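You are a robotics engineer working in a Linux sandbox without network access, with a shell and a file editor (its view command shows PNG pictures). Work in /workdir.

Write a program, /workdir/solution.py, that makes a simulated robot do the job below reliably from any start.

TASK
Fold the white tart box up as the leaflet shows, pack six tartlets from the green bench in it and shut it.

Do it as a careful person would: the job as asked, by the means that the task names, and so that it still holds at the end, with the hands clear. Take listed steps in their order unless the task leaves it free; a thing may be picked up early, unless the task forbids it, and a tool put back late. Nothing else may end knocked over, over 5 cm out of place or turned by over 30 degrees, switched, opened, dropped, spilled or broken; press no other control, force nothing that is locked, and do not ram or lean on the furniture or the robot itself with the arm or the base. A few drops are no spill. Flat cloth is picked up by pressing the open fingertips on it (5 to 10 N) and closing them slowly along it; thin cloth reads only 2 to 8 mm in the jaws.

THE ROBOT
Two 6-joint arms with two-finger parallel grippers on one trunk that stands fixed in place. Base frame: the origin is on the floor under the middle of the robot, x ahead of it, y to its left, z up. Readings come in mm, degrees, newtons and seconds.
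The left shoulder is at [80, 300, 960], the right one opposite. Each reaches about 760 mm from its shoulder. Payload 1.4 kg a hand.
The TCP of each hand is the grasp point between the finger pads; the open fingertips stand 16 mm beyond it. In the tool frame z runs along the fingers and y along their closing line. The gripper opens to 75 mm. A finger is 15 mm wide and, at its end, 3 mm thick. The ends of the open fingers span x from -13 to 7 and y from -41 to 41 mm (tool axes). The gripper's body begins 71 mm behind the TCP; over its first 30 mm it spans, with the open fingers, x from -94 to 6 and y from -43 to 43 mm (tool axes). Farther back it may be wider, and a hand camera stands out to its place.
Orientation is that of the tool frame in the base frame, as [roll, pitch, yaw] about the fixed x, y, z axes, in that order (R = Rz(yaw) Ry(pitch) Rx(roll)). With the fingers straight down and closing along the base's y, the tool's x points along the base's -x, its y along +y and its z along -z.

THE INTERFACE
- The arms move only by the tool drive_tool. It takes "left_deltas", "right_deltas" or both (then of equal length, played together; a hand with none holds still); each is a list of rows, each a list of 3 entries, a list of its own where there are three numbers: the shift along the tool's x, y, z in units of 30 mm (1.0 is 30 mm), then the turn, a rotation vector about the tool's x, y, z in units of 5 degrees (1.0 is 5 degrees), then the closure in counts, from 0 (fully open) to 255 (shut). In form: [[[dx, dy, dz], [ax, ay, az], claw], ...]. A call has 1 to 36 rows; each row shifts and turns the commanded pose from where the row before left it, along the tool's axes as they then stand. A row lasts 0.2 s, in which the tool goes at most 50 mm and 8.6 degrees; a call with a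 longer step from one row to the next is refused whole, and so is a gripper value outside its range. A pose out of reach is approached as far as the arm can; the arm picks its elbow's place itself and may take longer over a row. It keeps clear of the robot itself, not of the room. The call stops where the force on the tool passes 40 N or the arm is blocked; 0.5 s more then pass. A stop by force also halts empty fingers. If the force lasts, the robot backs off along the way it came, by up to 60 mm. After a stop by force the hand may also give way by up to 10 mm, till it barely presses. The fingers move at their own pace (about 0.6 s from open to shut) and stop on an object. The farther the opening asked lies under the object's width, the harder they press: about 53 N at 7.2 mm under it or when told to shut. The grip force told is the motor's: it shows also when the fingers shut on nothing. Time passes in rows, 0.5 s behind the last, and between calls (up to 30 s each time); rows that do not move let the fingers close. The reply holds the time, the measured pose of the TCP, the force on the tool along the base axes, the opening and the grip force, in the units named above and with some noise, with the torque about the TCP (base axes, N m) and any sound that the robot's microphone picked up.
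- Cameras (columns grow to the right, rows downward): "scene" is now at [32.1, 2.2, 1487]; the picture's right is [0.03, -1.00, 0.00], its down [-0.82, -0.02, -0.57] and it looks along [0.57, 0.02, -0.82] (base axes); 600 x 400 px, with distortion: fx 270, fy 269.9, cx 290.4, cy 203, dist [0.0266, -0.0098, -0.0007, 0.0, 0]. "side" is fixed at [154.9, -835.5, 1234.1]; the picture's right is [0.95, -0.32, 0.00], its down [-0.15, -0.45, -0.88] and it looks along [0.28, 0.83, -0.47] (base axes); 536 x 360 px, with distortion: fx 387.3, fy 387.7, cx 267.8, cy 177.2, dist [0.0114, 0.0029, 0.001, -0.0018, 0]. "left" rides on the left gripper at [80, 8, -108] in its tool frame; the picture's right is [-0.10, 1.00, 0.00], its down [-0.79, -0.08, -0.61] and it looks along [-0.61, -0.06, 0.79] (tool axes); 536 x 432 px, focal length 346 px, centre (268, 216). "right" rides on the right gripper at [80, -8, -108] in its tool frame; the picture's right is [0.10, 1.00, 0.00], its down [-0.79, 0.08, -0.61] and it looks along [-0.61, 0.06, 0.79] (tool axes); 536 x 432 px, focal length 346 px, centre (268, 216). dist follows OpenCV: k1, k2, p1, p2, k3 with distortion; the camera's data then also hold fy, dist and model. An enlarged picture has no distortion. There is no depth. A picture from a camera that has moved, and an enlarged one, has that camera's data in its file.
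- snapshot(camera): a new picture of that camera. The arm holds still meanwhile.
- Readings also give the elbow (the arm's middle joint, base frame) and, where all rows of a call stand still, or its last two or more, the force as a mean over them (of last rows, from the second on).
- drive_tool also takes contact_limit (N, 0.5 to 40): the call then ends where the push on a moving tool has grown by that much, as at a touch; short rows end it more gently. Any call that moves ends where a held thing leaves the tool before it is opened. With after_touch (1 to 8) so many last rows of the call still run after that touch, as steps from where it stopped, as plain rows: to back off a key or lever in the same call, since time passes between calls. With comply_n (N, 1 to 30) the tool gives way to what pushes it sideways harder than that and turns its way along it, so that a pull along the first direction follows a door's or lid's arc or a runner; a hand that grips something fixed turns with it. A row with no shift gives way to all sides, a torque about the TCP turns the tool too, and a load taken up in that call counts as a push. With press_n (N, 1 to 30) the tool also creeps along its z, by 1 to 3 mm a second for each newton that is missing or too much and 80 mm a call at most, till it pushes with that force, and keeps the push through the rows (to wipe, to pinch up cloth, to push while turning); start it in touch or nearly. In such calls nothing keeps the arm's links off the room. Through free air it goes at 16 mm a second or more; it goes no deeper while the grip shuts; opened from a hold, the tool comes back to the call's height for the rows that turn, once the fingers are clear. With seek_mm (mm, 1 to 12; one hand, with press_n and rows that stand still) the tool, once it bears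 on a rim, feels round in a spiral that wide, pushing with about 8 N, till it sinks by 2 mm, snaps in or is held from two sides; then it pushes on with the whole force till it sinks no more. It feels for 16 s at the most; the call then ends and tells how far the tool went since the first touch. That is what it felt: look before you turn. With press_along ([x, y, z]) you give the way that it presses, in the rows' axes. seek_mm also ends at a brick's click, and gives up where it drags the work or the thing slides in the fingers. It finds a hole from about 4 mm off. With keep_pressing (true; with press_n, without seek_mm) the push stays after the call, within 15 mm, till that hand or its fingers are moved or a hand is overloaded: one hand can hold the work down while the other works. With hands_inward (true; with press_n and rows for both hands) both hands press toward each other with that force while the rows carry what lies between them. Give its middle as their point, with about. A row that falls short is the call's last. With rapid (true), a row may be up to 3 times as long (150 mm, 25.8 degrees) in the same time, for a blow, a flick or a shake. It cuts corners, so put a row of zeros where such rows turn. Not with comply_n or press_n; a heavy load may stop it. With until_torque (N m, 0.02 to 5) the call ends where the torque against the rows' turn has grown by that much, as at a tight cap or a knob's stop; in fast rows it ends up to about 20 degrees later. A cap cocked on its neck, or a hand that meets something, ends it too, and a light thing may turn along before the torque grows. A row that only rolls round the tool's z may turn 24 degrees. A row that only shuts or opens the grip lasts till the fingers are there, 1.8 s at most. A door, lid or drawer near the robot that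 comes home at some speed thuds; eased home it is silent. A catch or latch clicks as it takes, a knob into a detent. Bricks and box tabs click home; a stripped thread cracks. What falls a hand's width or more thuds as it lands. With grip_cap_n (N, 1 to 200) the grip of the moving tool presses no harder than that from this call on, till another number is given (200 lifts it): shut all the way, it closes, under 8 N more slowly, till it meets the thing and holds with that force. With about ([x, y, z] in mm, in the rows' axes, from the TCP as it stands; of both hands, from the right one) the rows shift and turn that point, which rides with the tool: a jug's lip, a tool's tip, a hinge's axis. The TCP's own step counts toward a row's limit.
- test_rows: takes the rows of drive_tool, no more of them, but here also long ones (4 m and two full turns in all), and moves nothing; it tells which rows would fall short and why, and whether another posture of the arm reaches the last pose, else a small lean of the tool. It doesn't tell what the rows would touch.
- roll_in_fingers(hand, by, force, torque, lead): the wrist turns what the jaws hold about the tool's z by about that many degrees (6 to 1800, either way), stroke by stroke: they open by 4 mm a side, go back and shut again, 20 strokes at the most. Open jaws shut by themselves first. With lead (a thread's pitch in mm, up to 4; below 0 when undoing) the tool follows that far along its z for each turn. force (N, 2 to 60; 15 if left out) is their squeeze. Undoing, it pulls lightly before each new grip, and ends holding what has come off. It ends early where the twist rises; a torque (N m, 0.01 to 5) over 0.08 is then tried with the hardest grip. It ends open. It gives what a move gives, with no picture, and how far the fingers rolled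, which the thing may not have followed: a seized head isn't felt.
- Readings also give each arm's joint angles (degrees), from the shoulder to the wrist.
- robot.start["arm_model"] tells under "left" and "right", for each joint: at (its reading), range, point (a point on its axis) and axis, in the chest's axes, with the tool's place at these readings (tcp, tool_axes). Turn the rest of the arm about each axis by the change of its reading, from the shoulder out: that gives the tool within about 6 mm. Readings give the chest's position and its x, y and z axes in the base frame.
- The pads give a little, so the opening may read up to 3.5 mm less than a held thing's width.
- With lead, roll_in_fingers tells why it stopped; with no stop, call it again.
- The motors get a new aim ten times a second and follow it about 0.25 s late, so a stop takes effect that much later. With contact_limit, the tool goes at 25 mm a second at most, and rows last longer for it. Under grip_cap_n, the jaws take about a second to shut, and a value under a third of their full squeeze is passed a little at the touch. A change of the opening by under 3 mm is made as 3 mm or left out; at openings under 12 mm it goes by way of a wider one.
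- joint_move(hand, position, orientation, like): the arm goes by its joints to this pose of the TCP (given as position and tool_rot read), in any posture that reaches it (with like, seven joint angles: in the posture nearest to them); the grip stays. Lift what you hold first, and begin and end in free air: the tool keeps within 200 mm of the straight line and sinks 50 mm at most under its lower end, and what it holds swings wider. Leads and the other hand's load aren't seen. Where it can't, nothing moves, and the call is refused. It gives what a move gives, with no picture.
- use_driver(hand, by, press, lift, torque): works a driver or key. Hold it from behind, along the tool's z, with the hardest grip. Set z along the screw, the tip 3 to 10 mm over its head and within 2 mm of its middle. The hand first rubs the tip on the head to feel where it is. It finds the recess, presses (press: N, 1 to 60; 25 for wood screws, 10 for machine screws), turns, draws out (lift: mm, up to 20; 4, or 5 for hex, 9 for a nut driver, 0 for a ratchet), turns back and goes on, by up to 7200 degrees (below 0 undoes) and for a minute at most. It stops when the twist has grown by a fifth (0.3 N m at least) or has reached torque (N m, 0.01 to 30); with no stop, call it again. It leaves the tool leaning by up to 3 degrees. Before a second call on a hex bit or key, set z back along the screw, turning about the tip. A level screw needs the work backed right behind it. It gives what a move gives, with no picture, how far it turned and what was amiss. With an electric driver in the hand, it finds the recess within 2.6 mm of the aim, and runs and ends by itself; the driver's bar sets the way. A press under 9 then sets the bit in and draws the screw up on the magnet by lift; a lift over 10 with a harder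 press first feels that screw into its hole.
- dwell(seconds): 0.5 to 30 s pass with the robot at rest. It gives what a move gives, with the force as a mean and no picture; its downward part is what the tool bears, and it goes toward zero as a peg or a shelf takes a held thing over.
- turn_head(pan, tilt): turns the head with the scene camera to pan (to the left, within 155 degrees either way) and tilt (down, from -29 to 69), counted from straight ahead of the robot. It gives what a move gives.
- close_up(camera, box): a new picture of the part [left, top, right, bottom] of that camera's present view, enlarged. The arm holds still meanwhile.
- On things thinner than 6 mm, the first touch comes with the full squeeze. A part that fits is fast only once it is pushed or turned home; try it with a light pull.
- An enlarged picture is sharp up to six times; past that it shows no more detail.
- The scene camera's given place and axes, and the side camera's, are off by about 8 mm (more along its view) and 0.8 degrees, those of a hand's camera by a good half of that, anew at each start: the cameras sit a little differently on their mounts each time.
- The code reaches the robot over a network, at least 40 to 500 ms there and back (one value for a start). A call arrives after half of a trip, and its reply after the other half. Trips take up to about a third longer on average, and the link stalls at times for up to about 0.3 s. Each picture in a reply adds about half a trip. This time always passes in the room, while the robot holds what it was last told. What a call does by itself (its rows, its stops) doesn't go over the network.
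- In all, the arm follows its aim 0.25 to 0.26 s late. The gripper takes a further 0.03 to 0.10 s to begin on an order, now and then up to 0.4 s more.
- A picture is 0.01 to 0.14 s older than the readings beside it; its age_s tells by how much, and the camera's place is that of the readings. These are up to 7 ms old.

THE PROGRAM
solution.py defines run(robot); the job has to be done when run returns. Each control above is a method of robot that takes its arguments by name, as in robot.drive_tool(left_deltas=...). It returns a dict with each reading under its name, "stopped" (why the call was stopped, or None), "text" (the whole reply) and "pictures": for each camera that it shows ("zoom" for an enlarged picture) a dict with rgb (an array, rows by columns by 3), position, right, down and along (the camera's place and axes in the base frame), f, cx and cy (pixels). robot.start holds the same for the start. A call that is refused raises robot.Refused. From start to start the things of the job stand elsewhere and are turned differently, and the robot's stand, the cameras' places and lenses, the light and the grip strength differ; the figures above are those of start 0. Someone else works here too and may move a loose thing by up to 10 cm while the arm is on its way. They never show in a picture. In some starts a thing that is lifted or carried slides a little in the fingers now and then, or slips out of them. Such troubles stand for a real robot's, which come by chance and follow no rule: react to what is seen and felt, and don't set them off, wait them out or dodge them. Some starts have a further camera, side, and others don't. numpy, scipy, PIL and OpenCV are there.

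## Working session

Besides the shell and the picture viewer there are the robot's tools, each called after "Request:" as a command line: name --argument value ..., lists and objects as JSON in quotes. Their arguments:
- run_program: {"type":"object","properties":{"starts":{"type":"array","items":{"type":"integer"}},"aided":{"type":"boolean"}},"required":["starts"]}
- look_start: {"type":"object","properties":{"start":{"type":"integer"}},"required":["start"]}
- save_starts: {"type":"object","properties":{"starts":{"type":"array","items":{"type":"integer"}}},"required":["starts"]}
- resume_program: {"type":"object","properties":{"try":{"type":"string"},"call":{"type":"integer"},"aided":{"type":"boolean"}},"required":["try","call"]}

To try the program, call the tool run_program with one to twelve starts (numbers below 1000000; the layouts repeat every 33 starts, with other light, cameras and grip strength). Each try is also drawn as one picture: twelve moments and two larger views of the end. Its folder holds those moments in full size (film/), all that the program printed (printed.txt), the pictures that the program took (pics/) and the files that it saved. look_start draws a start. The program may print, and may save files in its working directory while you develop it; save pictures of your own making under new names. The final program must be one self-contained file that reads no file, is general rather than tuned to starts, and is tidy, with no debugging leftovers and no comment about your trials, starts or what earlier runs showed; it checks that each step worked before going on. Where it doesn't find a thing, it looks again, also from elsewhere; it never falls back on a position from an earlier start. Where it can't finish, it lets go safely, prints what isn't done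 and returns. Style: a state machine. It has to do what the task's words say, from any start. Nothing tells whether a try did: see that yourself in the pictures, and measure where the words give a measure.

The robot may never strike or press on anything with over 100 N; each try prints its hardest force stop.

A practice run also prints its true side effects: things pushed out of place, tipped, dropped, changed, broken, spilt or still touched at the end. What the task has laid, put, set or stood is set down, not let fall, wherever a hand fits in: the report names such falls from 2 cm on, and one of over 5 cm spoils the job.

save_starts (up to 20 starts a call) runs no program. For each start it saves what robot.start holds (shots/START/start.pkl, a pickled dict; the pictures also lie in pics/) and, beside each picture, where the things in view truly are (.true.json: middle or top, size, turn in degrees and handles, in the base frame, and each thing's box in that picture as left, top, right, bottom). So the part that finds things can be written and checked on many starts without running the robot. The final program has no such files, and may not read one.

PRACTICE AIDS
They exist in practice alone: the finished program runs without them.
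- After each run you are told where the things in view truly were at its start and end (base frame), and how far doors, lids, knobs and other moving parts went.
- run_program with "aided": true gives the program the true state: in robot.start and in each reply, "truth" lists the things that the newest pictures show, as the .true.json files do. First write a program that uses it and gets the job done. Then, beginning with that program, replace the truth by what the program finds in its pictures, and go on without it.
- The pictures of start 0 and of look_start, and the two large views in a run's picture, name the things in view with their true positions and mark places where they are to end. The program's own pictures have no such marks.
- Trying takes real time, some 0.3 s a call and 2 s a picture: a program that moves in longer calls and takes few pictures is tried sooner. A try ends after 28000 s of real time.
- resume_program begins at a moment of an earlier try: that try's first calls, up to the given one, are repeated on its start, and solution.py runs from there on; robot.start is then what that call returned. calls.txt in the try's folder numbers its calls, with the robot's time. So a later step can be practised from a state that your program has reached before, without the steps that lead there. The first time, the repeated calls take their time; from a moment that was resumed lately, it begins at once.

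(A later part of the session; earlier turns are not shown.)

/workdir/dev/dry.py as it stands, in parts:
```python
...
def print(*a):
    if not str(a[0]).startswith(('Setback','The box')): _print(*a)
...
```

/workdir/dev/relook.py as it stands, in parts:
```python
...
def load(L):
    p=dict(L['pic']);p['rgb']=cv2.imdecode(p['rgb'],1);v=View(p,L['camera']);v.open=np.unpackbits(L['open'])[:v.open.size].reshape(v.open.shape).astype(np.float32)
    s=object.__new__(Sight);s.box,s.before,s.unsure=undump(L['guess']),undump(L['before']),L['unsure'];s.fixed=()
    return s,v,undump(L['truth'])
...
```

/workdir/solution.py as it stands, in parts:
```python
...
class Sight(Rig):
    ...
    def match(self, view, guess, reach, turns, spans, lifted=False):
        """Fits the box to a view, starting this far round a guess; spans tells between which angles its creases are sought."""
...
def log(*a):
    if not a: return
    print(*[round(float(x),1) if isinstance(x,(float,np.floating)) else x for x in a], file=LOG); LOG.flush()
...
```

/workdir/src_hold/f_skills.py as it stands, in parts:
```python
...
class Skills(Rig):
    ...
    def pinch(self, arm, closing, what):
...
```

Request:
run_program --starts '[102,104,105,107,108,109,111]' --aided true

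```text
start 102: the program ran to its end; ended at 984 s after 542 calls; force stops 1, the hardest at 40 N; side effects: tartlet broken; tartlet broken; picture: runs/109_start102/film.png
truly, at the start (base frame, mm): white tart box middle [481.0, -333.0, 751.0], turned 166.0 degrees; tartlet middle [402.0, -39.0, 760.0], turned -19.0 degrees; white tart box inside top [480.0, -335.0, 753.0], turned 166.0 degrees; tartlet middle [615.0, -25.0, 760.0], turned 70.0 degrees; tartlet middle [506.0, 59.0, 760.0], turned 91.0 degrees; tartlet middle [404.0, 90.0, 760.0], turned 53.0 degrees; tartlet middle [543.0, -107.0, 760.0], turned -107.0 degrees; tartlet middle [478.0, -26.0, 760.0], turned -9.0 degrees; white tart box right front ear middle [381.0, -201.0, 751.0], turned to -0.0 degrees (shut 90.0, open 0.0); white tart box right side middle [356.0, -303.0, 751.0], turned to 0.0 degrees (shut 90.0, open 0.0); white tart box right back ear middle [332.0, -403.0, 751.0], turned to 0.0 degrees (shut 90.0, open 0.0); white tart box front wall middle [505.0, -232.0, 751.0], turned to -0.0 degrees (shut 90.0, open 0.0); white tart box wall top middle [512.0, -205.0, 751.0], turned to -0.0 degrees (shut 90.0, open 0.0); white tart box inner wall middle [518.0, -179.0, 751.0], turned to -0.0 degrees (shut 90.0, open 0.0); blue cooling block middle [325.0, 645.0, 785.0], turned 0.0 degrees; white tart box back wall middle [456.0, -434.0, 751.0], turned to -0.0 degrees (shut 90.0, open 0.0)
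truly, at the end (base frame, mm): white tart box middle [480.0, -337.0, 752.0], turned 166.0 degrees; tartlet middle [454.0, -51.0, 758.0], turned -21.0 degrees; white tart box inside top [480.0, -339.0, 753.0], turned 166.0 degrees; tartlet middle [615.0, -25.0, 760.0], turned 70.0 degrees; tartlet middle [488.0, 64.0, 760.0], turned 81.0 degrees; tartlet middle [392.0, 87.0, 760.0], turned 57.0 degrees; tartlet middle [517.0, -118.0, 760.0], turned -106.0 degrees; tartlet middle [405.0, -55.0, 760.0], turned -16.0 degrees; white tart box right lid wing middle [316.0, -509.0, 752.0], turned to 0.0 degrees (shut 90.0, open 0.0); white tart box right back ear middle [331.0, -407.0, 752.0], turned to 0.0 degrees (shut 90.0, open 0.0); blue cooling block middle [325.0, 645.0, 785.0], turned 0.0 degrees; white tart box lid middle [432.0, -534.0, 752.0], turned to 0.0 degrees (shut 90.0, open 0.0); white tart box lid flap middle [410.0, -625.0, 751.0], turned to 0.0 degrees (shut 90.0, open 0.0); white tart box right side middle [355.0, -307.0, 752.0], turned to 0.0 degrees (shut 90.0, open 0.0); white tart box back wall middle [455.0, -438.0, 752.0], turned to -0.0 degrees (shut 90.0, open 0.0); white tart box left lid wing middle [546.0, -565.0, 752.0], turned to 0.0 degrees (shut 90.0, open 0.0)
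truly, parts that move: white tart box right front ear turns from 90 (shut) to 0 (open) degrees: -0 at the start, -0 to -0 on the way, 0 at the end; white tart box right side turns from 90 (shut) to 0 (open) degrees: 0 at the start, 0 to 0 on the way, 0 at the end; white tart box right back ear turns from 90 (shut) to 0 (open) degrees: 0 at the start, 0 to 0 on the way, 0 at the end; white tart box front wall turns from 90 (shut) to 0 (open) degrees: -0 at the start, -0 to -0 on the way, -0 at the end; white tart box wall top turns from 90 (shut) to 0 (open) degrees: -0 at the start, -0 to -0 on the way, 0 at the end; white tart box inner wall turns from 90 (shut) to 0 (open) degrees: -0 at the start, -0 to -0 on the way, 0 at the end; white tart box back wall turns from 90 (shut) to 0 (open) degrees: -0 at the start, -0 to -0 on the way, -0 at the end; white tart box right lid wing turns from 90 (shut) to 0 (open) degrees: 0 at the start, 0 to 0 on the way, 0 at the end

start 104: the program ran to its end; ended at 765 s after 517 calls; force stops 0; side effects: tartlet broken; picture: runs/109_start104/film.png
truly, at the start (base frame, mm): white tart box middle [403.0, -221.0, 751.0], turned -167.0 degrees; tartlet middle [299.0, 14.0, 760.0], turned -63.0 degrees; white tart box inside top [404.0, -222.0, 753.0], turned -167.0 degrees; tartlet middle [409.0, 150.0, 760.0], turned 35.0 degrees; tartlet middle [420.0, 21.0, 760.0], turned -13.0 degrees; tartlet middle [513.0, 25.0, 760.0], turned 80.0 degrees; tartlet middle [320.0, 112.0, 760.0], turned -67.0 degrees; tartlet middle [596.0, 35.0, 760.0], turned 140.0 degrees; white tart box right front ear middle [255.0, -146.0, 751.0], turned to -0.0 degrees (shut 90.0, open 0.0); white tart box right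 side middle [278.0, -249.0, 751.0], turned to 0.0 degrees (shut 90.0, open 0.0); white tart box front wall middle [381.0, -119.0, 751.0], turned to -0.0 degrees (shut 90.0, open 0.0); white tart box wall top middle [374.0, -92.0, 751.0], turned to -0.0 degrees (shut 90.0, open 0.0); white tart box inner wall middle [369.0, -65.0, 751.0], turned to -0.0 degrees (shut 90.0, open 0.0); white tart box right back ear middle [300.0, -349.0, 751.0], turned to 0.0 degrees (shut 90.0, open 0.0); white tart box back wall middle [426.0, -322.0, 751.0], turned to -0.0 degrees (shut 90.0, open 0.0); white tart box left front ear middle [506.0, -90.0, 751.0], turned to -0.0 degrees (shut 90.0, open 0.0)
truly, at the end (base frame, mm): white tart box middle [403.0, -221.0, 751.0], turned -167.0 degrees; tartlet middle [432.0, 179.0, 760.0], turned 24.0 degrees; white tart box inside top [404.0, -222.0, 753.0], turned -167.0 degrees; tartlet middle [441.0, 51.0, 760.0], turned -15.0 degrees; tartlet middle [302.0, 24.0, 760.0], turned -61.0 degrees; tartlet middle [507.0, 38.0, 760.0], turned 77.0 degrees; tartlet middle [319.0, 123.0, 760.0], turned -65.0 degrees; tartlet middle [596.0, 35.0, 760.0], turned 140.0 degrees; white tart box right lid wing middle [333.0, -447.0, 751.0], turned to 0.0 degrees (shut 90.0, open 0.0); white tart box right back ear middle [300.0, -349.0, 751.0], turned to 0.0 degrees (shut 90.0, open 0.0); blue cooling block middle [275.0, 695.0, 785.0], turned 0.0 degrees; white tart box lid middle [447.0, -418.0, 751.0], turned to 0.0 degrees (shut 90.0, open 0.0); white tart box lid flap middle [468.0, -510.0, 751.0], turned to 0.0 degrees (shut 90.0, open 0.0); white tart box right side middle [278.0, -249.0, 751.0], turned to 0.0 degrees (shut 90.0, open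 0.0); white tart box back wall middle [426.0, -322.0, 751.0], turned to -0.0 degrees (shut 90.0, open 0.0); white tart box left lid wing middle [564.0, -395.0, 751.0], turned to 0.0 degrees (shut 90.0, open 0.0)
truly, parts that move: white tart box right front ear turns from 90 (shut) to 0 (open) degrees: -0 at the start, -0 to -0 on the way, -0 at the end; white tart box right side turns from 90 (shut) to 0 (open) degrees: 0 at the start, 0 to 0 on the way, 0 at the end; white tart box front wall turns from 90 (shut) to 0 (open) degrees: -0 at the start, -0 to -0 on the way, -0 at the end; white tart box wall top turns from 90 (shut) to 0 (open) degrees: -0 at the start, -0 to -0 on the way, -0 at the end; white tart box inner wall turns from 90 (shut) to 0 (open) degrees: -0 at the start, -0 to -0 on the way, -0 at the end; white tart box right back ear turns from 90 (shut) to 0 (open) degrees: 0 at the start, 0 to 0 on the way, 0 at the end; white tart box back wall turns from 90 (shut) to 0 (open) degrees: -0 at the start, -0 to -0 on the way, -0 at the end; white tart box left front ear turns from 90 (shut) to 0 (open) degrees: -0 at the start, -0 to -0 on the way, -0 at the end

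start 105: the program ran to its end; ended at 1112 s after 644 calls; force stops 0; side effects: none; picture: runs/109_start105/film.png
truly, at the start (base frame, mm): white tart box middle [472.0, -89.0, 751.0], turned -171.0 degrees; tartlet middle [462.0, 275.0, 760.0], turned 12.0 degrees; white tart box inside top [472.0, -91.0, 753.0], turned -171.0 degrees; tartlet middle [560.0, 267.0, 760.0], turned 112.0 degrees; tartlet middle [615.0, 168.0, 760.0], turned 75.0 degrees; tartlet middle [357.0, 287.0, 760.0], turned -39.0 degrees; tartlet middle [474.0, 149.0, 760.0], turned -3.0 degrees; tartlet middle [373.0, 141.0, 760.0], turned -82.0 degrees; white tart box right front ear middle [328.0, -6.0, 751.0], turned to -0.0 degrees (shut 90.0, open 0.0); white tart box right side middle [345.0, -110.0, 751.0], turned to 0.0 degrees (shut 90.0, open 0.0); white tart box front wall middle [455.0, 13.0, 751.0], turned to -0.0 degrees (shut 90.0, open 0.0); white tart box wall top middle [451.0, 41.0, 751.0], turned to -0.0 degrees (shut 90.0, open 0.0); white tart box right back ear middle [362.0, -212.0, 751.0], turned to 0.0 degrees (shut 90.0, open 0.0); white tart box inner wall middle [447.0, 68.0, 751.0], turned to -0.0 degrees (shut 90.0, open 0.0); blue cooling block middle [325.0, 845.0, 785.0], turned 0.0 degrees; white tart box back wall middle [489.0, -192.0, 751.0], turned to -0.0 degrees (shut 90.0, open 0.0)
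truly, at the end (base frame, mm): white tart box middle [472.0, -89.0, 751.0], turned -171.0 degrees; tartlet middle [610.0, 217.0, 760.0], turned 74.0 degrees; white tart box inside top [472.0, -91.0, 753.0], turned -171.0 degrees; tartlet middle [480.0, 204.0, 760.0], turned 0.0 degrees; tartlet middle [392.0, 182.0, 760.0], turned -84.0 degrees; tartlet middle [348.0, 316.0, 760.0], turned -45.0 degrees; tartlet middle [525.0, 276.0, 760.0], turned 112.0 degrees; tartlet middle [464.0, 301.0, 760.0], turned 13.0 degrees; forked post middle [370.0, -680.0, 793.0], turned -90.0 degrees; white tart box right lid wing middle [388.0, -311.0, 751.0], turned to 0.0 degrees (shut 90.0, open 0.0); forked post middle [370.0, -750.0, 793.0], turned -90.0 degrees; apple ring middle [473.0, -656.0, 760.0], turned -90.0 degrees; white tart box lid flap middle [519.0, -382.0, 751.0], turned to 0.0 degrees (shut 90.0, open 0.0); white tart box right back ear middle [362.0, -212.0, 751.0], turned to 0.0 degrees (shut 90.0, open 0.0); white tart box lid middle [504.0, -289.0, 751.0], turned to 0.0 degrees (shut 90.0, open 0.0); apple ring middle [473.0, -744.0, 760.0], turned -90.0 degrees
truly, parts that move: white tart box right front ear turns from 90 (shut) to 0 (open) degrees: -0 at the start, -0 to -0 on the way, -0 at the end; white tart box right side turns from 90 (shut) to 0 (open) degrees: 0 at the start, 0 to 0 on the way, 0 at the end; white tart box front wall turns from 90 (shut) to 0 (open) degrees: -0 at the start, -0 to -0 on the way, -0 at the end; white tart box wall top turns from 90 (shut) to 0 (open) degrees: -0 at the start, -0 to -0 on the way, -0 at the end; white tart box right back ear turns from 90 (shut) to 0 (open) degrees: 0 at the start, 0 to 0 on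 the way, 0 at the end; white tart box inner wall turns from 90 (shut) to 0 (open) degrees: -0 at the start, -0 to -0 on the way, -0 at the end; white tart box back wall turns from 90 (shut) to 0 (open) degrees: -0 at the start, -0 to -0 on the way, -0 at the end; white tart box left side turns from 90 (shut) to 0 (open) degrees: 0 at the start, 0 to 0 on the way, 0 at the end

start 107: the program ran to its end; ended at 1004 s after 607 calls; force stops 0; side effects: none; picture: runs/109_start107/film.png
truly, at the start (base frame, mm): white tart box middle [431.0, -85.0, 751.0], turned -175.0 degrees; tartlet middle [410.0, 164.0, 760.0], turned -93.0 degrees; white tart box inside top [432.0, -87.0, 753.0], turned -175.0 degrees; tartlet middle [369.0, 243.0, 760.0], turned -29.0 degrees; tartlet middle [496.0, 162.0, 760.0], turned -4.0 degrees; tartlet middle [609.0, 134.0, 760.0], turned 52.0 degrees; tartlet middle [622.0, 251.0, 760.0], turned 101.0 degrees; tartlet middle [453.0, 249.0, 760.0], turned 42.0 degrees; white tart box right front ear middle [294.0, 8.0, 751.0], turned to -0.0 degrees (shut 90.0, open 0.0); white tart box right side middle [303.0, -96.0, 751.0], turned to 0.0 degrees (shut 90.0, open 0.0); white tart box front wall middle [422.0, 18.0, 751.0], turned to -0.0 degrees (shut 90.0, open 0.0); white tart box wall top middle [420.0, 46.0, 751.0], turned to -0.0 degrees (shut 90.0, open 0.0); white tart box right back ear middle [312.0, -199.0, 751.0], turned to 0.0 degrees (shut 90.0, open 0.0); white tart box inner wall middle [417.0, 73.0, 751.0], turned to -0.0 degrees (shut 90.0, open 0.0); white tart box back wall middle [441.0, -188.0, 751.0], turned to -0.0 degrees (shut 90.0, open 0.0); white tart box right lid wing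 middle [332.0, -300.0, 751.0], turned to 0.0 degrees (shut 90.0, open 0.0)
truly, at the end (base frame, mm): white tart box middle [431.0, -85.0, 751.0], turned -175.0 degrees; tartlet middle [576.0, 169.0, 760.0], turned 50.0 degrees; white tart box inside top [432.0, -87.0, 753.0], turned -175.0 degrees; tartlet middle [444.0, 188.0, 760.0], turned -86.0 degrees; tartlet middle [458.0, 287.0, 760.0], turned 36.0 degrees; tartlet middle [375.0, 237.0, 760.0], turned -29.0 degrees; tartlet middle [613.0, 278.0, 760.0], turned 106.0 degrees; tartlet middle [507.0, 182.0, 760.0], turned -6.0 degrees; forked post middle [370.0, -680.0, 793.0], turned -90.0 degrees; white tart box right lid wing middle [332.0, -300.0, 751.0], turned to 0.0 degrees (shut 90.0, open 0.0); white tart box lid flap middle [457.0, -380.0, 751.0], turned to 0.0 degrees (shut 90.0, open 0.0); forked post middle [370.0, -750.0, 793.0], turned -90.0 degrees; apple ring middle [473.0, -656.0, 760.0], turned -90.0 degrees; white tart box lid middle [449.0, -287.0, 751.0], turned to 0.0 degrees (shut 90.0, open 0.0); white tart box right back ear middle [312.0, -199.0, 751.0], turned to 0.0 degrees (shut 90.0, open 0.0); apple ring middle [473.0, -744.0, 760.0], turned -90.0 degrees
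truly, parts that move: white tart box right front ear turns from 90 (shut) to 0 (open) degrees: -0 at the start, -0 to -0 on the way, -0 at the end; white tart box right side turns from 90 (shut) to 0 (open) degrees: 0 at the start, 0 to 0 on the way, 0 at the end; white tart box front wall turns from 90 (shut) to 0 (open) degrees: -0 at the start, -0 to -0 on the way, -0 at the end; white tart box wall top turns from 90 (shut) to 0 (open) degrees: -0 at the start, -0 to -0 on the way, -0 at the end; white tart box right back ear turns from 90 (shut) to 0 (open) degrees: 0 at the start, 0 to 0 on the way, 0 at the end; white tart box inner wall turns from 90 (shut) to 0 (open) degrees: -0 at the start, -0 to -0 on the way, -0 at the end; white tart box back wall turns from 90 (shut) to 0 (open) degrees: -0 at the start, -0 to -0 on the way, -0 at the end; white tart box right lid wing turns from 90 (shut) to 0 (open) degrees: 0 at the start, 0 to 0 on the way, 0 at the end

start 108: the program ran to its end; ended at 804 s after 548 calls; force stops 0; side effects: none; picture: runs/109_start108/film.png
truly, at the start (base frame, mm): white tart box middle [452.0, -283.0, 751.0], turned -173.0 degrees; tartlet middle [382.0, 63.0, 760.0], turned -44.0 degrees; white tart box inside top [452.0, -285.0, 753.0], turned -173.0 degrees; tartlet middle [598.0, -58.0, 760.0], turned 65.0 degrees; tartlet middle [479.0, -25.0, 760.0], turned 4.0 degrees; tartlet middle [388.0, -32.0, 760.0], turned -104.0 degrees; tartlet middle [485.0, 54.0, 760.0], turned 42.0 degrees; tartlet middle [569.0, 34.0, 760.0], turned 137.0 degrees; white tart box right front ear middle [312.0, -194.0, 751.0], turned to -0.0 degrees (shut 90.0, open 0.0); white tart box right side middle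 [324.0, -298.0, 751.0], turned to 0.0 degrees (shut 90.0, open 0.0); white tart box wall top middle [437.0, -152.0, 751.0], turned to -0.0 degrees (shut 90.0, open 0.0); white tart box inner wall middle [434.0, -125.0, 751.0], turned to -0.0 degrees (shut 90.0, open 0.0); white tart box front wall middle [440.0, -180.0, 751.0], turned to -0.0 degrees (shut 90.0, open 0.0); blue cooling block middle [325.0, 645.0, 785.0], turned 0.0 degrees; white tart box right back ear middle [336.0, -401.0, 751.0], turned to 0.0 degrees (shut 90.0, open 0.0); white tart box left front ear middle [568.0, -164.0, 751.0], turned to -0.0 degrees (shut 90.0, open 0.0)
truly, at the end (base frame, mm): white tart box middle [452.0, -283.0, 751.0], turned -173.0 degrees; tartlet middle [555.0, 95.0, 760.0], turned 143.0 degrees; white tart box inside top [452.0, -285.0, 753.0], turned -173.0 degrees; tartlet middle [408.0, -66.0, 760.0], turned -101.0 degrees; tartlet middle [490.0, -21.0, 760.0], turned 0.0 degrees; tartlet middle [396.0, 71.0, 760.0], turned -43.0 degrees; tartlet middle [471.0, 73.0, 760.0], turned 42.0 degrees; tartlet middle [598.0, -58.0, 760.0], turned 65.0 degrees; white tart box right lid wing middle [358.0, -501.0, 751.0], turned to 0.0 degrees (shut 90.0, open 0.0); white tart box right back ear middle [336.0, -401.0, 751.0], turned to 0.0 degrees (shut 90.0, open 0.0); blue cooling block middle [325.0, 645.0, 785.0], turned 0.0 degrees; white tart box right side middle [324.0, -298.0, 751.0], turned to 0.0 degrees (shut 90.0, open 0.0); white tart box lid middle [475.0, -484.0, 751.0], turned to 0.0 degrees (shut 90.0, open 0.0); white tart box back wall middle [464.0, -386.0, 751.0], turned to -0.0 degrees (shut 90.0, open 0.0); white tart box lid flap middle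 [486.0, -578.0, 751.0], turned to 0.0 degrees (shut 90.0, open 0.0); white tart box right front ear middle [312.0, -194.0, 751.0], turned to -0.0 degrees (shut 90.0, open 0.0)
truly, parts that move: white tart box right front ear turns from 90 (shut) to 0 (open) degrees: -0 at the start, -0 to -0 on the way, -0 at the end; white tart box right side turns from 90 (shut) to 0 (open) degrees: 0 at the start, 0 to 0 on the way, 0 at the end; white tart box wall top turns from 90 (shut) to 0 (open) degrees: -0 at the start, -0 to -0 on the way, -0 at the end; white tart box inner wall turns from 90 (shut) to 0 (open) degrees: -0 at the start, -0 to -0 on the way, -0 at the end; white tart box front wall turns from 90 (shut) to 0 (open) degrees: -0 at the start, -0 to -0 on the way, -0 at the end; white tart box right back ear turns from 90 (shut) to 0 (open) degrees: 0 at the start, 0 to 0 on the way, 0 at the end; white tart box left front ear turns from 90 (shut) to 0 (open) degrees: -0 at the start, -0 to -0 on the way, -0 at the end; white tart box back wall turns from 90 (shut) to 0 (open) degrees: -0 at the start, -0 to -0 on the way, -0 at the end

start 109: the program ran to its end; ended at 962 s after 579 calls; force stops 0; side effects: none; picture: runs/109_start109/film.png
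truly, at the start (base frame, mm): white tart box middle [375.0, -112.0, 751.0], turned -169.0 degrees; tartlet middle [541.0, 260.0, 760.0], turned 131.0 degrees; white tart box inside top [376.0, -114.0, 753.0], turned -169.0 degrees; tartlet middle [318.0, 173.0, 760.0], turned -93.0 degrees; tartlet middle [553.0, 175.0, 760.0], turned 94.0 degrees; tartlet middle [387.0, 250.0, 760.0], turned 16.0 degrees; tartlet middle [390.0, 175.0, 760.0], turned -10.0 degrees; tartlet middle [304.0, 290.0, 760.0], turned -63.0 degrees; white tart box right front ear middle [230.0, -33.0, 751.0], turned to -0.0 degrees (shut 90.0, open 0.0); white tart box front wall middle [356.0, -10.0, 751.0], turned to -0.0 degrees (shut 90.0, open 0.0); white tart box wall top middle [351.0, 17.0, 751.0], turned to -0.0 degrees (shut 90.0, open 0.0); white tart box inner wall middle [346.0, 44.0, 751.0], turned to -0.0 degrees (shut 90.0, open 0.0); white tart box right side middle [249.0, -136.0, 751.0], turned to 0.0 degrees (shut 90.0, open 0.0); white tart box left front ear middle [482.0, 15.0, 751.0], turned to -0.0 degrees (shut 90.0, open 0.0); white tart box right back ear middle [269.0, -237.0, 751.0], turned to 0.0 degrees (shut 90.0, open 0.0); white tart box back wall middle [395.0, -214.0, 751.0], turned to -0.0 degrees (shut 90.0, open 0.0)
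truly, at the end (base frame, mm): white tart box middle [375.0, -112.0, 751.0], turned -169.0 degrees; tartlet middle [536.0, 281.0, 760.0], turned 130.0 degrees; white tart box inside top [376.0, -114.0, 753.0], turned -169.0 degrees; tartlet middle [336.0, 183.0, 760.0], turned -91.0 degrees; tartlet middle [550.0, 180.0, 760.0], turned 96.0 degrees; tartlet middle [392.0, 262.0, 760.0], turned 12.0 degrees; tartlet middle [404.0, 181.0, 760.0], turned -10.0 degrees; tartlet middle [317.0, 305.0, 760.0], turned -64.0 degrees; forked post middle [270.0, -680.0, 793.0], turned -90.0 degrees; white tart box right lid wing middle [298.0, -336.0, 751.0], turned to 0.0 degrees (shut 90.0, open 0.0); white tart box lid flap middle [431.0, -403.0, 751.0], turned to 0.0 degrees (shut 90.0, open 0.0); apple ring middle [373.0, -656.0, 760.0], turned -90.0 degrees; forked post middle [270.0, -750.0, 793.0], turned -90.0 degrees; white tart box lid middle [413.0, -311.0, 751.0], turned to 0.0 degrees (shut 90.0, open 0.0); white tart box right back ear middle [269.0, -237.0, 751.0], turned to 0.0 degrees (shut 90.0, open 0.0); apple ring middle [462.0, -656.0, 760.0], turned -90.0 degrees
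truly, parts that move: white tart box right front ear turns from 90 (shut) to 0 (open) degrees: -0 at the start, -0 to -0 on the way, -0 at the end; white tart box front wall turns from 90 (shut) to 0 (open) degrees: -0 at the start, -0 to -0 on the way, -0 at the end; white tart box wall top turns from 90 (shut) to 0 (open) degrees: -0 at the start, -0 to -0 on the way, -0 at the end; white tart box inner wall turns from 90 (shut) to 0 (open) degrees: -0 at the start, -0 to -0 on the way, -0 at the end; white tart box right side turns from 90 (shut) to 0 (open) degrees: 0 at the start, 0 to 0 on the way, 0 at the end; white tart box left front ear turns from 90 (shut) to 0 (open) degrees: -0 at the start, -0 to -0 on the way, -0 at the end; white tart box right back ear turns from 90 (shut) to 0 (open) degrees: 0 at the start, 0 to 0 on the way, 0 at the end; white tart box back wall turns from 90 (shut) to 0 (open) degrees: -0 at the start, -0 to -0 on the way, -0 at the end

start 111: the program ran to its end; ended at 1149 s after 677 calls; force stops 0; side effects: tartlet broken; picture: runs/109_start111/film.png
truly, at the start (base frame, mm): white tart box middle [403.0, -213.0, 751.0], turned -173.0 degrees; tartlet middle [432.0, 67.0, 760.0], turned -5.0 degrees; white tart box inside top [404.0, -214.0, 753.0], turned -173.0 degrees; tartlet middle [360.0, 149.0, 760.0], turned -22.0 degrees; tartlet middle [605.0, 158.0, 760.0], turned 108.0 degrees; tartlet middle [358.0, 46.0, 760.0], turned -66.0 degrees; tartlet middle [440.0, 155.0, 760.0], turned 30.0 degrees; tartlet middle [531.0, 3.0, 760.0], turned 43.0 degrees; white tart box right front ear middle [262.0, -125.0, 751.0], turned to -0.0 degrees (shut 90.0, open 0.0); white tart box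 front wall middle [390.0, -110.0, 751.0], turned to -0.0 degrees (shut 90.0, open 0.0); white tart box right side middle [276.0, -229.0, 751.0], turned to 0.0 degrees (shut 90.0, open 0.0); white tart box wall top middle [386.0, -82.0, 751.0], turned to -0.0 degrees (shut 90.0, open 0.0); white tart box inner wall middle [383.0, -55.0, 751.0], turned to -0.0 degrees (shut 90.0, open 0.0); white tart box right back ear middle [289.0, -332.0, 751.0], turned to 0.0 degrees (shut 90.0, open 0.0); white tart box back wall middle [417.0, -316.0, 751.0], turned to -0.0 degrees (shut 90.0, open 0.0); white tart box left front ear middle [517.0, -92.0, 751.0], turned to -0.0 degrees (shut 90.0, open 0.0)
truly, at the end (base frame, mm): white tart box middle [403.0, -213.0, 751.0], turned -173.0 degrees; tartlet middle [557.0, -30.0, 760.0], turned 36.0 degrees; white tart box inside top [404.0, -214.0, 753.0], turned -173.0 degrees; tartlet middle [453.0, 195.0, 760.0], turned 26.0 degrees; tartlet middle [373.0, 22.0, 760.0], turned -64.0 degrees; tartlet middle [606.0, 200.0, 760.0], turned 111.0 degrees; tartlet middle [464.0, 121.0, 760.0], turned -10.0 degrees; tartlet middle [364.0, 153.0, 760.0], turned -24.0 degrees; white tart box right lid wing middle [313.0, -432.0, 751.0], turned to 0.0 degrees (shut 90.0, open 0.0); white tart box right back ear middle [289.0, -332.0, 751.0], turned to 0.0 degrees (shut 90.0, open 0.0); white tart box lid flap middle [442.0, -506.0, 751.0], turned to 0.0 degrees (shut 90.0, open 0.0); white tart box lid middle [430.0, -413.0, 751.0], turned to 0.0 degrees (shut 90.0, open 0.0); white tart box back wall middle [417.0, -316.0, 751.0], turned to -0.0 degrees (shut 90.0, open 0.0); blue cooling block middle [275.0, 745.0, 785.0], turned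 0.0 degrees; white tart box right side middle [276.0, -229.0, 751.0], turned to 0.0 degrees (shut 90.0, open 0.0); forked post middle [320.0, -780.0, 793.0], turned -90.0 degrees
truly, parts that move: white tart box right front ear turns from 90 (shut) to 0 (open) degrees: -0 at the start, -0 to -0 on the way, -0 at the end; white tart box front wall turns from 90 (shut) to 0 (open) degrees: -0 at the start, -0 to -0 on the way, -0 at the end; white tart box right side turns from 90 (shut) to 0 (open) degrees: 0 at the start, 0 to 0 on the way, 0 at the end; white tart box wall top turns from 90 (shut) to 0 (open) degrees: -0 at the start, -0 to -0 on the way, -0 at the end; white tart box inner wall turns from 90 (shut) to 0 (open) degrees: -0 at the start, -0 to -0 on the way, -0 at the end; white tart box right back ear turns from 90 (shut) to 0 (open) degrees: 0 at the start, 0 to 0 on the way, 0 at the end; white tart box back wall turns from 90 (shut) to 0 (open) degrees: -0 at the start, -0 to -0 on the way, -0 at the end; white tart box left front ear turns from 90 (shut) to 0 (open) degrees: -0 at the start, -0 to -0 on the way, -0 at the end
```

```bash
cd /workdir; python3 - <<'E'
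import pickle,glob,numpy as np,collections
np.set_printoptions(precision=1,suppress=True,linewidth=200)
All=[]
for f in sorted(glob.glob('runs/109_*/pinch.pkl')):
    D=pickle.load(open(f,'rb'));All+=D
    L=np.array([d[3] for d in D])
    print(f[5:17],len(D),'probes',np.bincount([len(d[2]) for d in D]),'not lifted',[(d[0],d[1]) for d in D if d[3][3]<min(2,d[3][2]*.4)])
    for d in D:
        if any(p[3]<42.5 or p[4]>3.5 for p in d[2]) or d[3][0]<42.5 or d[3][1]>3.5: print('    ',d[0],d[1],[np.round(p,1).tolist() for p in d[2]],np.round(d[3],1))
L=np.array([d[3] for d in All]);print('after lift w',np.percentile(L[:,0],[1,5,25,50,75,95,99]),'g',np.percentile(L[:,1],[1,5,25,50,75,95,99]),'dz',np.percentile(L[:,2],[5,50,95]),'tart dz',np.percentile(L[:,3],[1,5,25,50,95]))
P=np.array([p for d in All for p in d[2]])
for A in np.unique(P[:,0]):
    p=P[P[:,0]==A];print(A,len(p),'stops',np.bincount(p[:,1].astype(int)),'w-A stop',np.percentile(p[p[:,1]>0,3]-A,[0,5,25,50,75,95,100]) if (p[:,1]>0).any() else '','no stop',np.percentile(p[p[:,1]==0,3]-A,[0,5,25,50,75,95,100]) if (p[:,1]==0).any() else '')
E
grep -v "held thing" runs/109_start102/log.txt | cut -c1-200
```

```text
109_start102 63 probes [ 0 22 13  8 10 10] not lifted [(0, 1), (0, 7), (0, 8), (0, 9), (0, 11), (0, 13), (0, 14), (2, 4), (2, 11), (4, 5), (5, 0)]
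     0 8 [[46.6, 0.0, 2.4, 46.3, 0.6], [45.9, 0.0, 2.0, 44.0, 1.4]] [41.6  2.8  1.4  0. ]
     4 14 [[46.6, 0.0, 2.4, 46.9, 0.0], [45.9, 0.0, 1.5, 45.9, 0.1], [45.2, 0.0, 1.5, 44.9, 0.0], [44.5, 0.0, 2.0, 45.0, 0.0], [43.8, 0.0, 1.7, 41.8, 1.3]] [40.7  1.8  6.7  6. ]
     5 0 [[46.6, 0.0, 1.7, 46.6, 0.0], [45.9, 0.0, 2.9, 45.6, 0.5], [45.2, 0.0, 1.9, 46.1, 0.0], [44.5, 3.0, 1.8, 44.2, 0.3], [43.8, 3.0, 1.8, 42.4, 1.4]] [42.2  2.   0.8  0. ]
109_start104 75 probes [ 0 44 25  5  1] not lifted [(1, 12), (1, 14), (3, 2), (3, 4), (5, 4), (5, 5), (5, 10), (5, 13)]
     1 9 [[46.6, 0.0, 1.4, 38.7, 10.2]] [37.5  8.   9.2  7. ]
109_start105 90 probes [ 0 46 23 14  3  4] not lifted [(0, 3), (0, 9), (1, 0), (1, 1), (1, 3), (1, 13), (1, 14), (2, 2), (3, 4), (3, 8), (3, 10), (3, 11), (3, 14), (4, 2), (4, 14), (5, 5), (5, 7), (5, 9), (5, 11), (5, 12), (5, 13)]
     3 14 [[46.6, 0.0, 2.3, 46.6, 0.0], [45.9, 0.0, 2.4, 45.6, 0.3], [45.2, 0.0, 1.9, 44.0, 4.3]] [42.5  1.5  3.2  1. ]
     4 0 [[46.6, 0.0, 2.3, 46.2, 0.1], [45.9, 0.0, 1.9, 44.0, 2.1]] [42.2  2.6  3.1  2. ]
     5 6 [[46.6, 0.0, 2.3, 46.6, 0.0], [45.9, 0.0, 1.9, 45.6, 0.6], [45.2, 0.0, 3.3, 36.7, 7.3]] [35.2 10.   4.1  2. ]
109_start107 90 probes [ 0 57 27  6] not lifted [(0, 0), (0, 1), (0, 2), (0, 4), (0, 6), (0, 7), (0, 8), (0, 9), (0, 10), (0, 11), (0, 13), (2, 1), (2, 6), (2, 7), (2, 14), (3, 0), (3, 1), (3, 5), (3, 7), (3, 10), (4, 5), (5, 2), (5, 6), (5, 9), (5, 10), (5, 13)]
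109_start108 75 probes [ 0 41 17  8  8  1] not lifted [(0, 1), (0, 2), (0, 3), (0, 4), (0, 5), (0, 6), (0, 9), (0, 10), (0, 11), (0, 12), (0, 14), (2, 1), (2, 10), (2, 12), (2, 13), (3, 0), (3, 2), (3, 3), (3, 6), (3, 7), (3, 10), (4, 2), (4, 4), (4, 7), (4, 11), (4, 13), (5, 7)]
     2 5 [[46.6, 0.0, 1.6, 39.4, 12.0]] [38.4  5.1  6.4  5. ]
     5 2 [[46.6, 0.0, 1.4, 39.1, 10.4]] [38.8  4.6  6.2  4. ]
109_start109 90 probes [ 0 70 20] not lifted [(0, 0), (0, 1), (0, 2), (0, 4), (0, 6), (0, 9), (0, 12), (0, 13), (1, 0), (1, 1), (1, 2), (1, 4), (1, 9), (1, 12), (1, 13), (2, 0), (2, 1), (2, 2), (2, 4), (2, 6), (2, 7), (2, 9), (2, 12), (2, 14), (3, 1), (3, 5), (3, 12), (4, 0), (4, 1), (4, 2), (4, 4), (4, 6), (4, 8), (4, 9), (4, 11), (4, 12), (4, 13), (4, 14), (5, 1), (5, 4), (5, 5), (5, 7), (5, 11), (5, 13)]
109_start111 90 probes [ 0 36 22 17  8  7] not lifted [(0, 0), (0, 4), (0, 5), (0, 6), (0, 8), (0, 10), (0, 11), (0, 13), (0, 14), (1, 6), (2, 0), (2, 2), (2, 4), (2, 6), (2, 7), (2, 10), (3, 0), (3, 2), (3, 4), (3, 5), (3, 6), (3, 7), (3, 8), (3, 10), (3, 11), (4, 0), (4, 2), (4, 9), (4, 11), (4, 13), (5, 1), (5, 3), (5, 4), (5, 6), (5, 11)]
     0 13 [[46.6, 0.0, 1.8, 46.1, 0.1], [45.9, 0.0, 1.4, 46.1, 0.1], [45.2, 0.0, 1.4, 45.1, 0.0], [44.5, 0.0, 1.9, 44.2, 0.5], [43.8, 0.0, 2.1, 43.4, 9.4]] [44.2  0.7  8.2  0. ]
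     1 6 [[46.6, 4.0, 2.4, 46.7, 0.5], [45.9, 3.0, 1.6, 45.0, 3.4]] [44.2  8.8 11.8  0. ]
     3 0 [[46.6, 0.0, 2.4, 46.6, 0.0], [45.9, 3.0, 2.1, 45.9, 0.3], [45.2, 0.0, 2.2, 46.1, 14.3]] [45.8  2.   1.4  0. ]
     3 13 [[46.6, 0.0, 1.8, 47.0, 0.1], [45.9, 0.0, 1.4, 44.0, 1.0]] [42.2  1.4  4.6  4. ]
     4 4 [[46.6, 0.0, 1.8, 46.2, 0.1], [45.9, 0.0, 1.4, 43.8, 1.0]] [42.2  1.3  5.7  4. ]
     4 9 [[46.6, 0.0, 2.3, 46.2, 0.5], [45.9, 0.0, 1.5, 43.7, 1.9]] [41.9  1.5  4.   1. ]
     5 0 [[46.6, 4.0, 2.4, 46.4, 0.0], [45.9, 0.0, 1.9, 45.6, 0.1], [45.2, 0.0, 1.9, 43.7, 0.6], [44.5, 3.0, 2.2, 42.7, 2.2]] [41.1  2.2  4.7  3. ]
     5 2 [[46.6, 0.0, 2.3, 46.2, 0.1], [45.9, 0.0, 1.4, 44.0, 2.0]] [42.2  1.9  8.4  7. ]
     5 9 [[46.6, 0.0, 1.6, 46.2, 0.4], [45.9, 0.0, 2.3, 46.2, 0.3], [45.2, 0.0, 2.1, 45.8, 0.1], [44.5, 0.0, 1.7, 42.7, 0.5], [43.8, 0.0, 2.1, 42.1, 1.4]] [42.2  1.1  4.4  3. ]
after lift w [41.5 43.2 44.9 45.3 45.9 46.5 46.8] g [0.1 0.3 0.7 1.1 1.5 2.1 3.1] dz [ 1.1  4.4 10. ] tart dz [0. 0. 1. 3. 8.]
43.8 22 stops [16  0  0  6] w-A stop [-1.4 -1.1 -0.3 -0.3 -0.3 -0.1 -0.1] no stop [-2.  -1.8 -0.3 -0.2 -0.   0.6  1.2]
44.5 52 stops [39  0  0 13] w-A stop [-1.8 -1.5 -1.3 -0.5 -0.1  0.   0.1] no stop [-1.8 -1.8 -0.6 -0.1  0.2  0.6  1.2]
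45.2 110 stops [81  0  0 29] w-A stop [-1.7 -1.6 -1.2 -0.3 -0.2 -0.2 -0.1] no stop [-8.5 -1.5 -0.2 -0.1  0.2  0.9  1.3]
45.9 257 stops [171   0   0  86] w-A stop [-1.9 -1.6 -0.9 -0.3 -0.1  0.1  0.1] no stop [-2.2 -1.9 -0.3 -0.2  0.2  0.5  1.2]
46.6 573 stops [312   0   0   0 261] w-A stop [-2.  -1.6 -1.3 -0.4 -0.1  0.2  1.2] no stop [-7.9 -1.7 -0.4 -0.1  0.2  0.8  1.2]
blank [ 480. -328.] 168.0 [ 4.  -1.3 -2.6 -0.4  0.2 -1.1] 43.5
 look104 0.44 [ 483. -332.] 167 e [ 0. -0.  0.] 
  !! stopped in row 2 (right hand): the force on the tool passed its limit at 40 N (the readings are from after the stop); the commanded pose is now the me
setback stopped in row 2 (right hand): the force on the tool passed its limit at 40 N (the readings are from after the stop); the commanded pose is now the measured one
```

```bash
cd /workdir && python3 - <<'E'
import re,glob,collections,numpy as np,pickle
np.set_printoptions(precision=1,suppress=True,linewidth=200)
S=collections.defaultdict(list)
for f in sorted(glob.glob('runs/098_*/log.txt')+glob.glob('runs/10[01]_*/log.txt')):
    for l in open(f):
        m=re.match(r'([A-G][123]?) ',l)
        if m:
            for tok in l.split():
                p=re.findall(r'(\d+\.\d)/(\d+\.\d)',tok)
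                if p: S[f[5:8]+m[1]].append((f[9:16],tok,[(float(a),float(b)) for a,b in p]))
for k,v in sorted(S.items()):
    w=np.array([x[2][-1] for x in v])
    print(k,len(v),'stops',sum('[' in x[1] or '!' in x[1] for x in v),'w',np.percentile(w[:,0],[0,5,50,95,100]),'g',np.percentile(w[:,1],[0,5,50,95,100]),[x[1] for x in v if any(a<39.5 or b>5.7 for a,b in x[2])])
All=[d for f in sorted(glob.glob('runs/109_*/pinch.pkl')) for d in pickle.load(open(f,'rb'))]
L=np.array([d[3] for d in All]);L=L[L[:,2]>5]
for lo,hi in (0,.4),(.4,.7),(.7,1),(1,1.5),(1.5,20):
    x=L[(L[:,1]>=lo)&(L[:,1]<hi)];print(lo,hi,len(x),'lag',np.percentile(x[:,2]-x[:,3],[5,50,95]),'not lifted',(x[:,3]<1.5).sum())
E
for r in 092 093; do awk '/^class X/{p=1} p' runs/${r}_*/solution.py | cut -c1-200; cut -c1-260 runs/${r}_*/log.txt | head -12; done
```

```text
098A 30 stops 0 w [40.7 41.4 43.7 44.  44.4] g [1.7 1.8 2.5 4.  4.6] []
098B 30 stops 30 w [35.2 40.7 41.2 42.2 43.6] g [ 0.4  0.6  1.4  2.  13.4] ['35.2/13.4!']
098D 30 stops 1 w [41.4 42.  43.4 43.9 44. ] g [1.7 1.8 2.3 3.3 3.5] []
098E 30 stops 0 w [39.5 41.  43.3 45.4 45.8] g [0.6 1.  2.1 3.9 5.6] []
098F 30 stops 30 w [40.  40.  41.5 42.3 42.3] g [2.3 2.4 3.1 4.5 4.9] []
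100B1 288 stops 0 w [41.2 41.4 42.6 43.4 44.1] g [0.  0.3 1.7 3.7 4.5] []
100B2 288 stops 0 w [41.2 41.5 42.6 43.9 49.3] g [0.  0.1 1.7 3.4 4.2] []
100B3 144 stops 0 w [40.3 40.9 42.4 42.9 43.8] g [0.  0.1 1.2 3.7 4.8] []
100C 144 stops 0 w [42.2 42.9 43.8 44.6 45.4] g [0.1 0.3 0.9 2.2 3.2] []
101A 52 stops 10 w [40.8 41.2 42.9 45.6 46.2] g [0.1 1.  2.2 4.  4.4] []
101D 104 stops 76 w [43.8 44.  45.2 45.9 46.4] g [0.  0.3 1.2 2.3 2.8] ['49.7>44.0/9.6>45.9/0.5']
101E 52 stops 48 w [41.8 42.8 43.5 44.6 45.1] g [0.  0.7 1.5 2.7 3.1] []
101F 52 stops 46 w [43.2 43.6 44.4 45.4 45.4] g [0.  0.8 1.3 2.2 2.9] ['[3]37.5/9.8>44.8/1.2']
101G 52 stops 26 w [43.2 43.5 45.1 45.5 45.8] g [0.  0.1 0.8 2.2 2.6] []
0 0.4 9 lag [0.6 1.1 2.6] not lifted 0
0.4 0.7 35 lag [0.7 1.7 3.2] not lifted 1
0.7 1 37 lag [0.8 1.3 2.5] not lifted 1
1 1.5 86 lag [0.6 1.4 2.5] not lifted 1
1.5 20 64 lag [0.8 1.6 3.7] not lifted 3
class X(Lab,Job):
    def main(s):
        s.watch=('inner wall','wall top','front wall');arm=s.right;s.take(s.robot.start);s.show(arm,'start')
        crease=s.before.crease('wall top');held=arm.opening;width=64;inner=-2+(width-held)/2;level=-np.degrees(CARD/width)-.9
        path=[(shift(z=-3) @ crease @ astride(k, inner, held, 0,15,1), 0, -np.interp(k, [20, 45], (21,14)) * UP) for k in np.r_[np.arange(level + 4, 55, 4), 55]]
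        s.robot.snapshot(camera='right')
        try:
            for part in path[:2],path[2:3],path[3:4],path[4:6],path[6:]:
                s.move(arm,part,rest=0,twist=9,grip_cap_n=15,yielding=True);s.show(arm,'t');s.robot.snapshot(camera='right')
        except Setback: log(s.reading['text'][:300]);s.robot.snapshot(camera='right')
   > start r tips [   2. -191.   -2.] [   2. -127.    0.] err [ 2. -4.  2.] F [ 1.  3. 25.] w 63.6 g 0 box[ 375. -208.] y179 t0 fw=-0 wt=0 iw=0
   > t r tips [   2. -179.    3.] [   2. -131.    0.] err [3. 2. 0.] F [-3. -4. 18.] w 48.6 g 0 box[ 375. -211.] y179 t0 fw=-0 wt=0 iw=0
   > t r tips [   3. -163.    3.] [   3. -130.   -0.] err [ 3. 10. -2.] F [-3. -3. 18.] w 33.0 g 0 box[ 375. -211.] y179 t0 fw=-0 wt=0 iw=0
   > t r tips [   4. -149.    2.] [   4. -132.   -0.] err [ 5. 15. -4.] F [-3. -2. 18.] w 17.6 g 0 box[ 375. -211.] y179 t0 fw=-0 wt=0 iw=0
   > t r tips [   5. -131.   -0.]  err [ 6. 21. -9.] F [-4. -0. 19.] w 0.0 g 3 box[ 375. -209.] y179 t0 fw=-0 wt=0 iw=0
   > t r tips [   3. -130.    1.]  err [  4.  12. -22.] F [-2.  2. 12.] w 0.0 g 3 box[ 375. -209.] y179 t0 fw=-0 wt=0 iw=0
class X(Lab,Job):
    def main(s):
        s.watch=('inner wall','wall top','front wall');arm=s.right;s.take(s.robot.start);s.show(arm,'start')
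        crease=s.before.crease('wall top');held=arm.opening;width=64;inner=-2+(width-held)/2;level=-np.degrees(CARD/width)-.9
        path=[(shift(z=-3) @ crease @ astride(k, inner, held, 0,15,1), 0, -np.interp(k, [20, 45], (21,14)) * UP) for k in np.r_[np.arange(level + 4, 55, 4), 55]]
        s.robot.snapshot(camera='right')
        try:
            for part in path[:2],path[2:3],path[3:4],path[4:6],path[6:]:
                s.move(arm,part,rest=0,twist=9,grip_cap_n=15,yielding=True);s.show(arm,'t');s.robot.snapshot(camera='right')
        except Setback: log(s.reading['text'][:300]);s.robot.snapshot(camera='right')
   > start r tips [   2. -185.   -2.] [   1. -133.   -0.] err [ 2. -5.  2.] F [ 2.  3. 26.] w 52.0 g 12 box[ 375. -208.] y179 t0 fw=-0 wt=0 iw=0
   > t r tips [   2. -183.    3.] [   2. -131.    0.] err [ 3. -3.  1.] F [-3. -5. 18.] w 51.6 g 10 box[ 375. -208.] y179 t0 fw=-0 wt=3 iw=4
   > t r tips [   3. -181.    6.] [   3. -130.   -0.] err [ 4. -2.  0.] F [-3. -5. 17.] w 51.6 g 10 box[ 375. -208.] y179 t0 fw=-0 wt=5 iw=6
   > t r tips [   3. -180.    9.] [   3. -129.   -1.] err [ 4. -1. -0.] F [-3. -5. 18.] w 51.6 g 10 box[ 375. -208.] y179 t0 fw=-0 wt=7 iw=8
   > t r tips [   4. -177.   15.] [   4. -130.   -1.] err [ 4. -1. -0.] F [-3. -3. 19.] w 49.6 g 14 box[ 375. -208.] y179 t0 fw=-0 wt=11 iw=13
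   > t r tips [   1. -160.   37.] [   1. -136.    2.] err [ 2. -4. -0.] F [-1. -2. 15.] w 42.2 g 12 box[ 375. -208.] y179 t0 fw=-0 wt=7 iw=50
```

```bash
cd /workdir && ls && wc -l src/*.py && cp dev/x_normal.py dev/x.py && cat dev/mk.sh && cat dev/x.py && cat dev/final.py
```

```text
__pycache__
dev
m.png
m2.png
pics
runs
shots
solution.py
src
src_090
src_095
src_096
src_099
src_hold
src_old
start0
   168 src/a_geom.py
   106 src/b_box.py
   212 src/c_eyes.py
   332 src/d_rig.py
   356 src/e_sight.py
   155 src/f_hands.py
   431 src/g_fold.py
   243 src/h_pack.py
   167 src/i_shut.py
    95 src/j_job.py
     2 src/z_run.py
  2267 total
#!/bin/sh
# usage: mk.sh [run_start call]  -> builds solution.py from src + lab + x.py
cd /workdir; python3 - "$@" <<'PY'
import sys,pickle,glob
src=''.join(open(f).read() for f in sorted(glob.glob('src/[a-y]_*.py')))+open('dev/lab.py').read()
if len(sys.argv)>2:
    d=glob.glob(f'runs/{sys.argv[1]}*')[0];m=pickle.load(open(d+'/marks.pkl','rb'))[int(sys.argv[2])];src+=f'\nRESUME={m!r}\n';print(d[5:],m[0])
src+=open('dev/x.py').read();open('solution.py','w').write(src);compile(src,'solution.py','exec')
PY
class X(Lab,Job):
    def main(s): s.work()
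"builds the final solution.py: src without the development hooks"
import glob,re
src=''.join(open(f).read().rstrip('\n')+'\n\n\n' for f in sorted(glob.glob('/workdir/src/[a-z]_*.py')))
lines=[l for l in src.split('\n') if not re.match(r'\s*(log\(|self\.(show|mark|report|trouble|note)\(|self\.result = )',l)]
out=re.sub(r'\n{4,}','\n\n\n','\n'.join(lines)).rstrip('\n')+'\n'
compile(out,'solution.py','exec');open('/workdir/solution.py','w').write(out);print(len(out.split('\n')),'lines')
```

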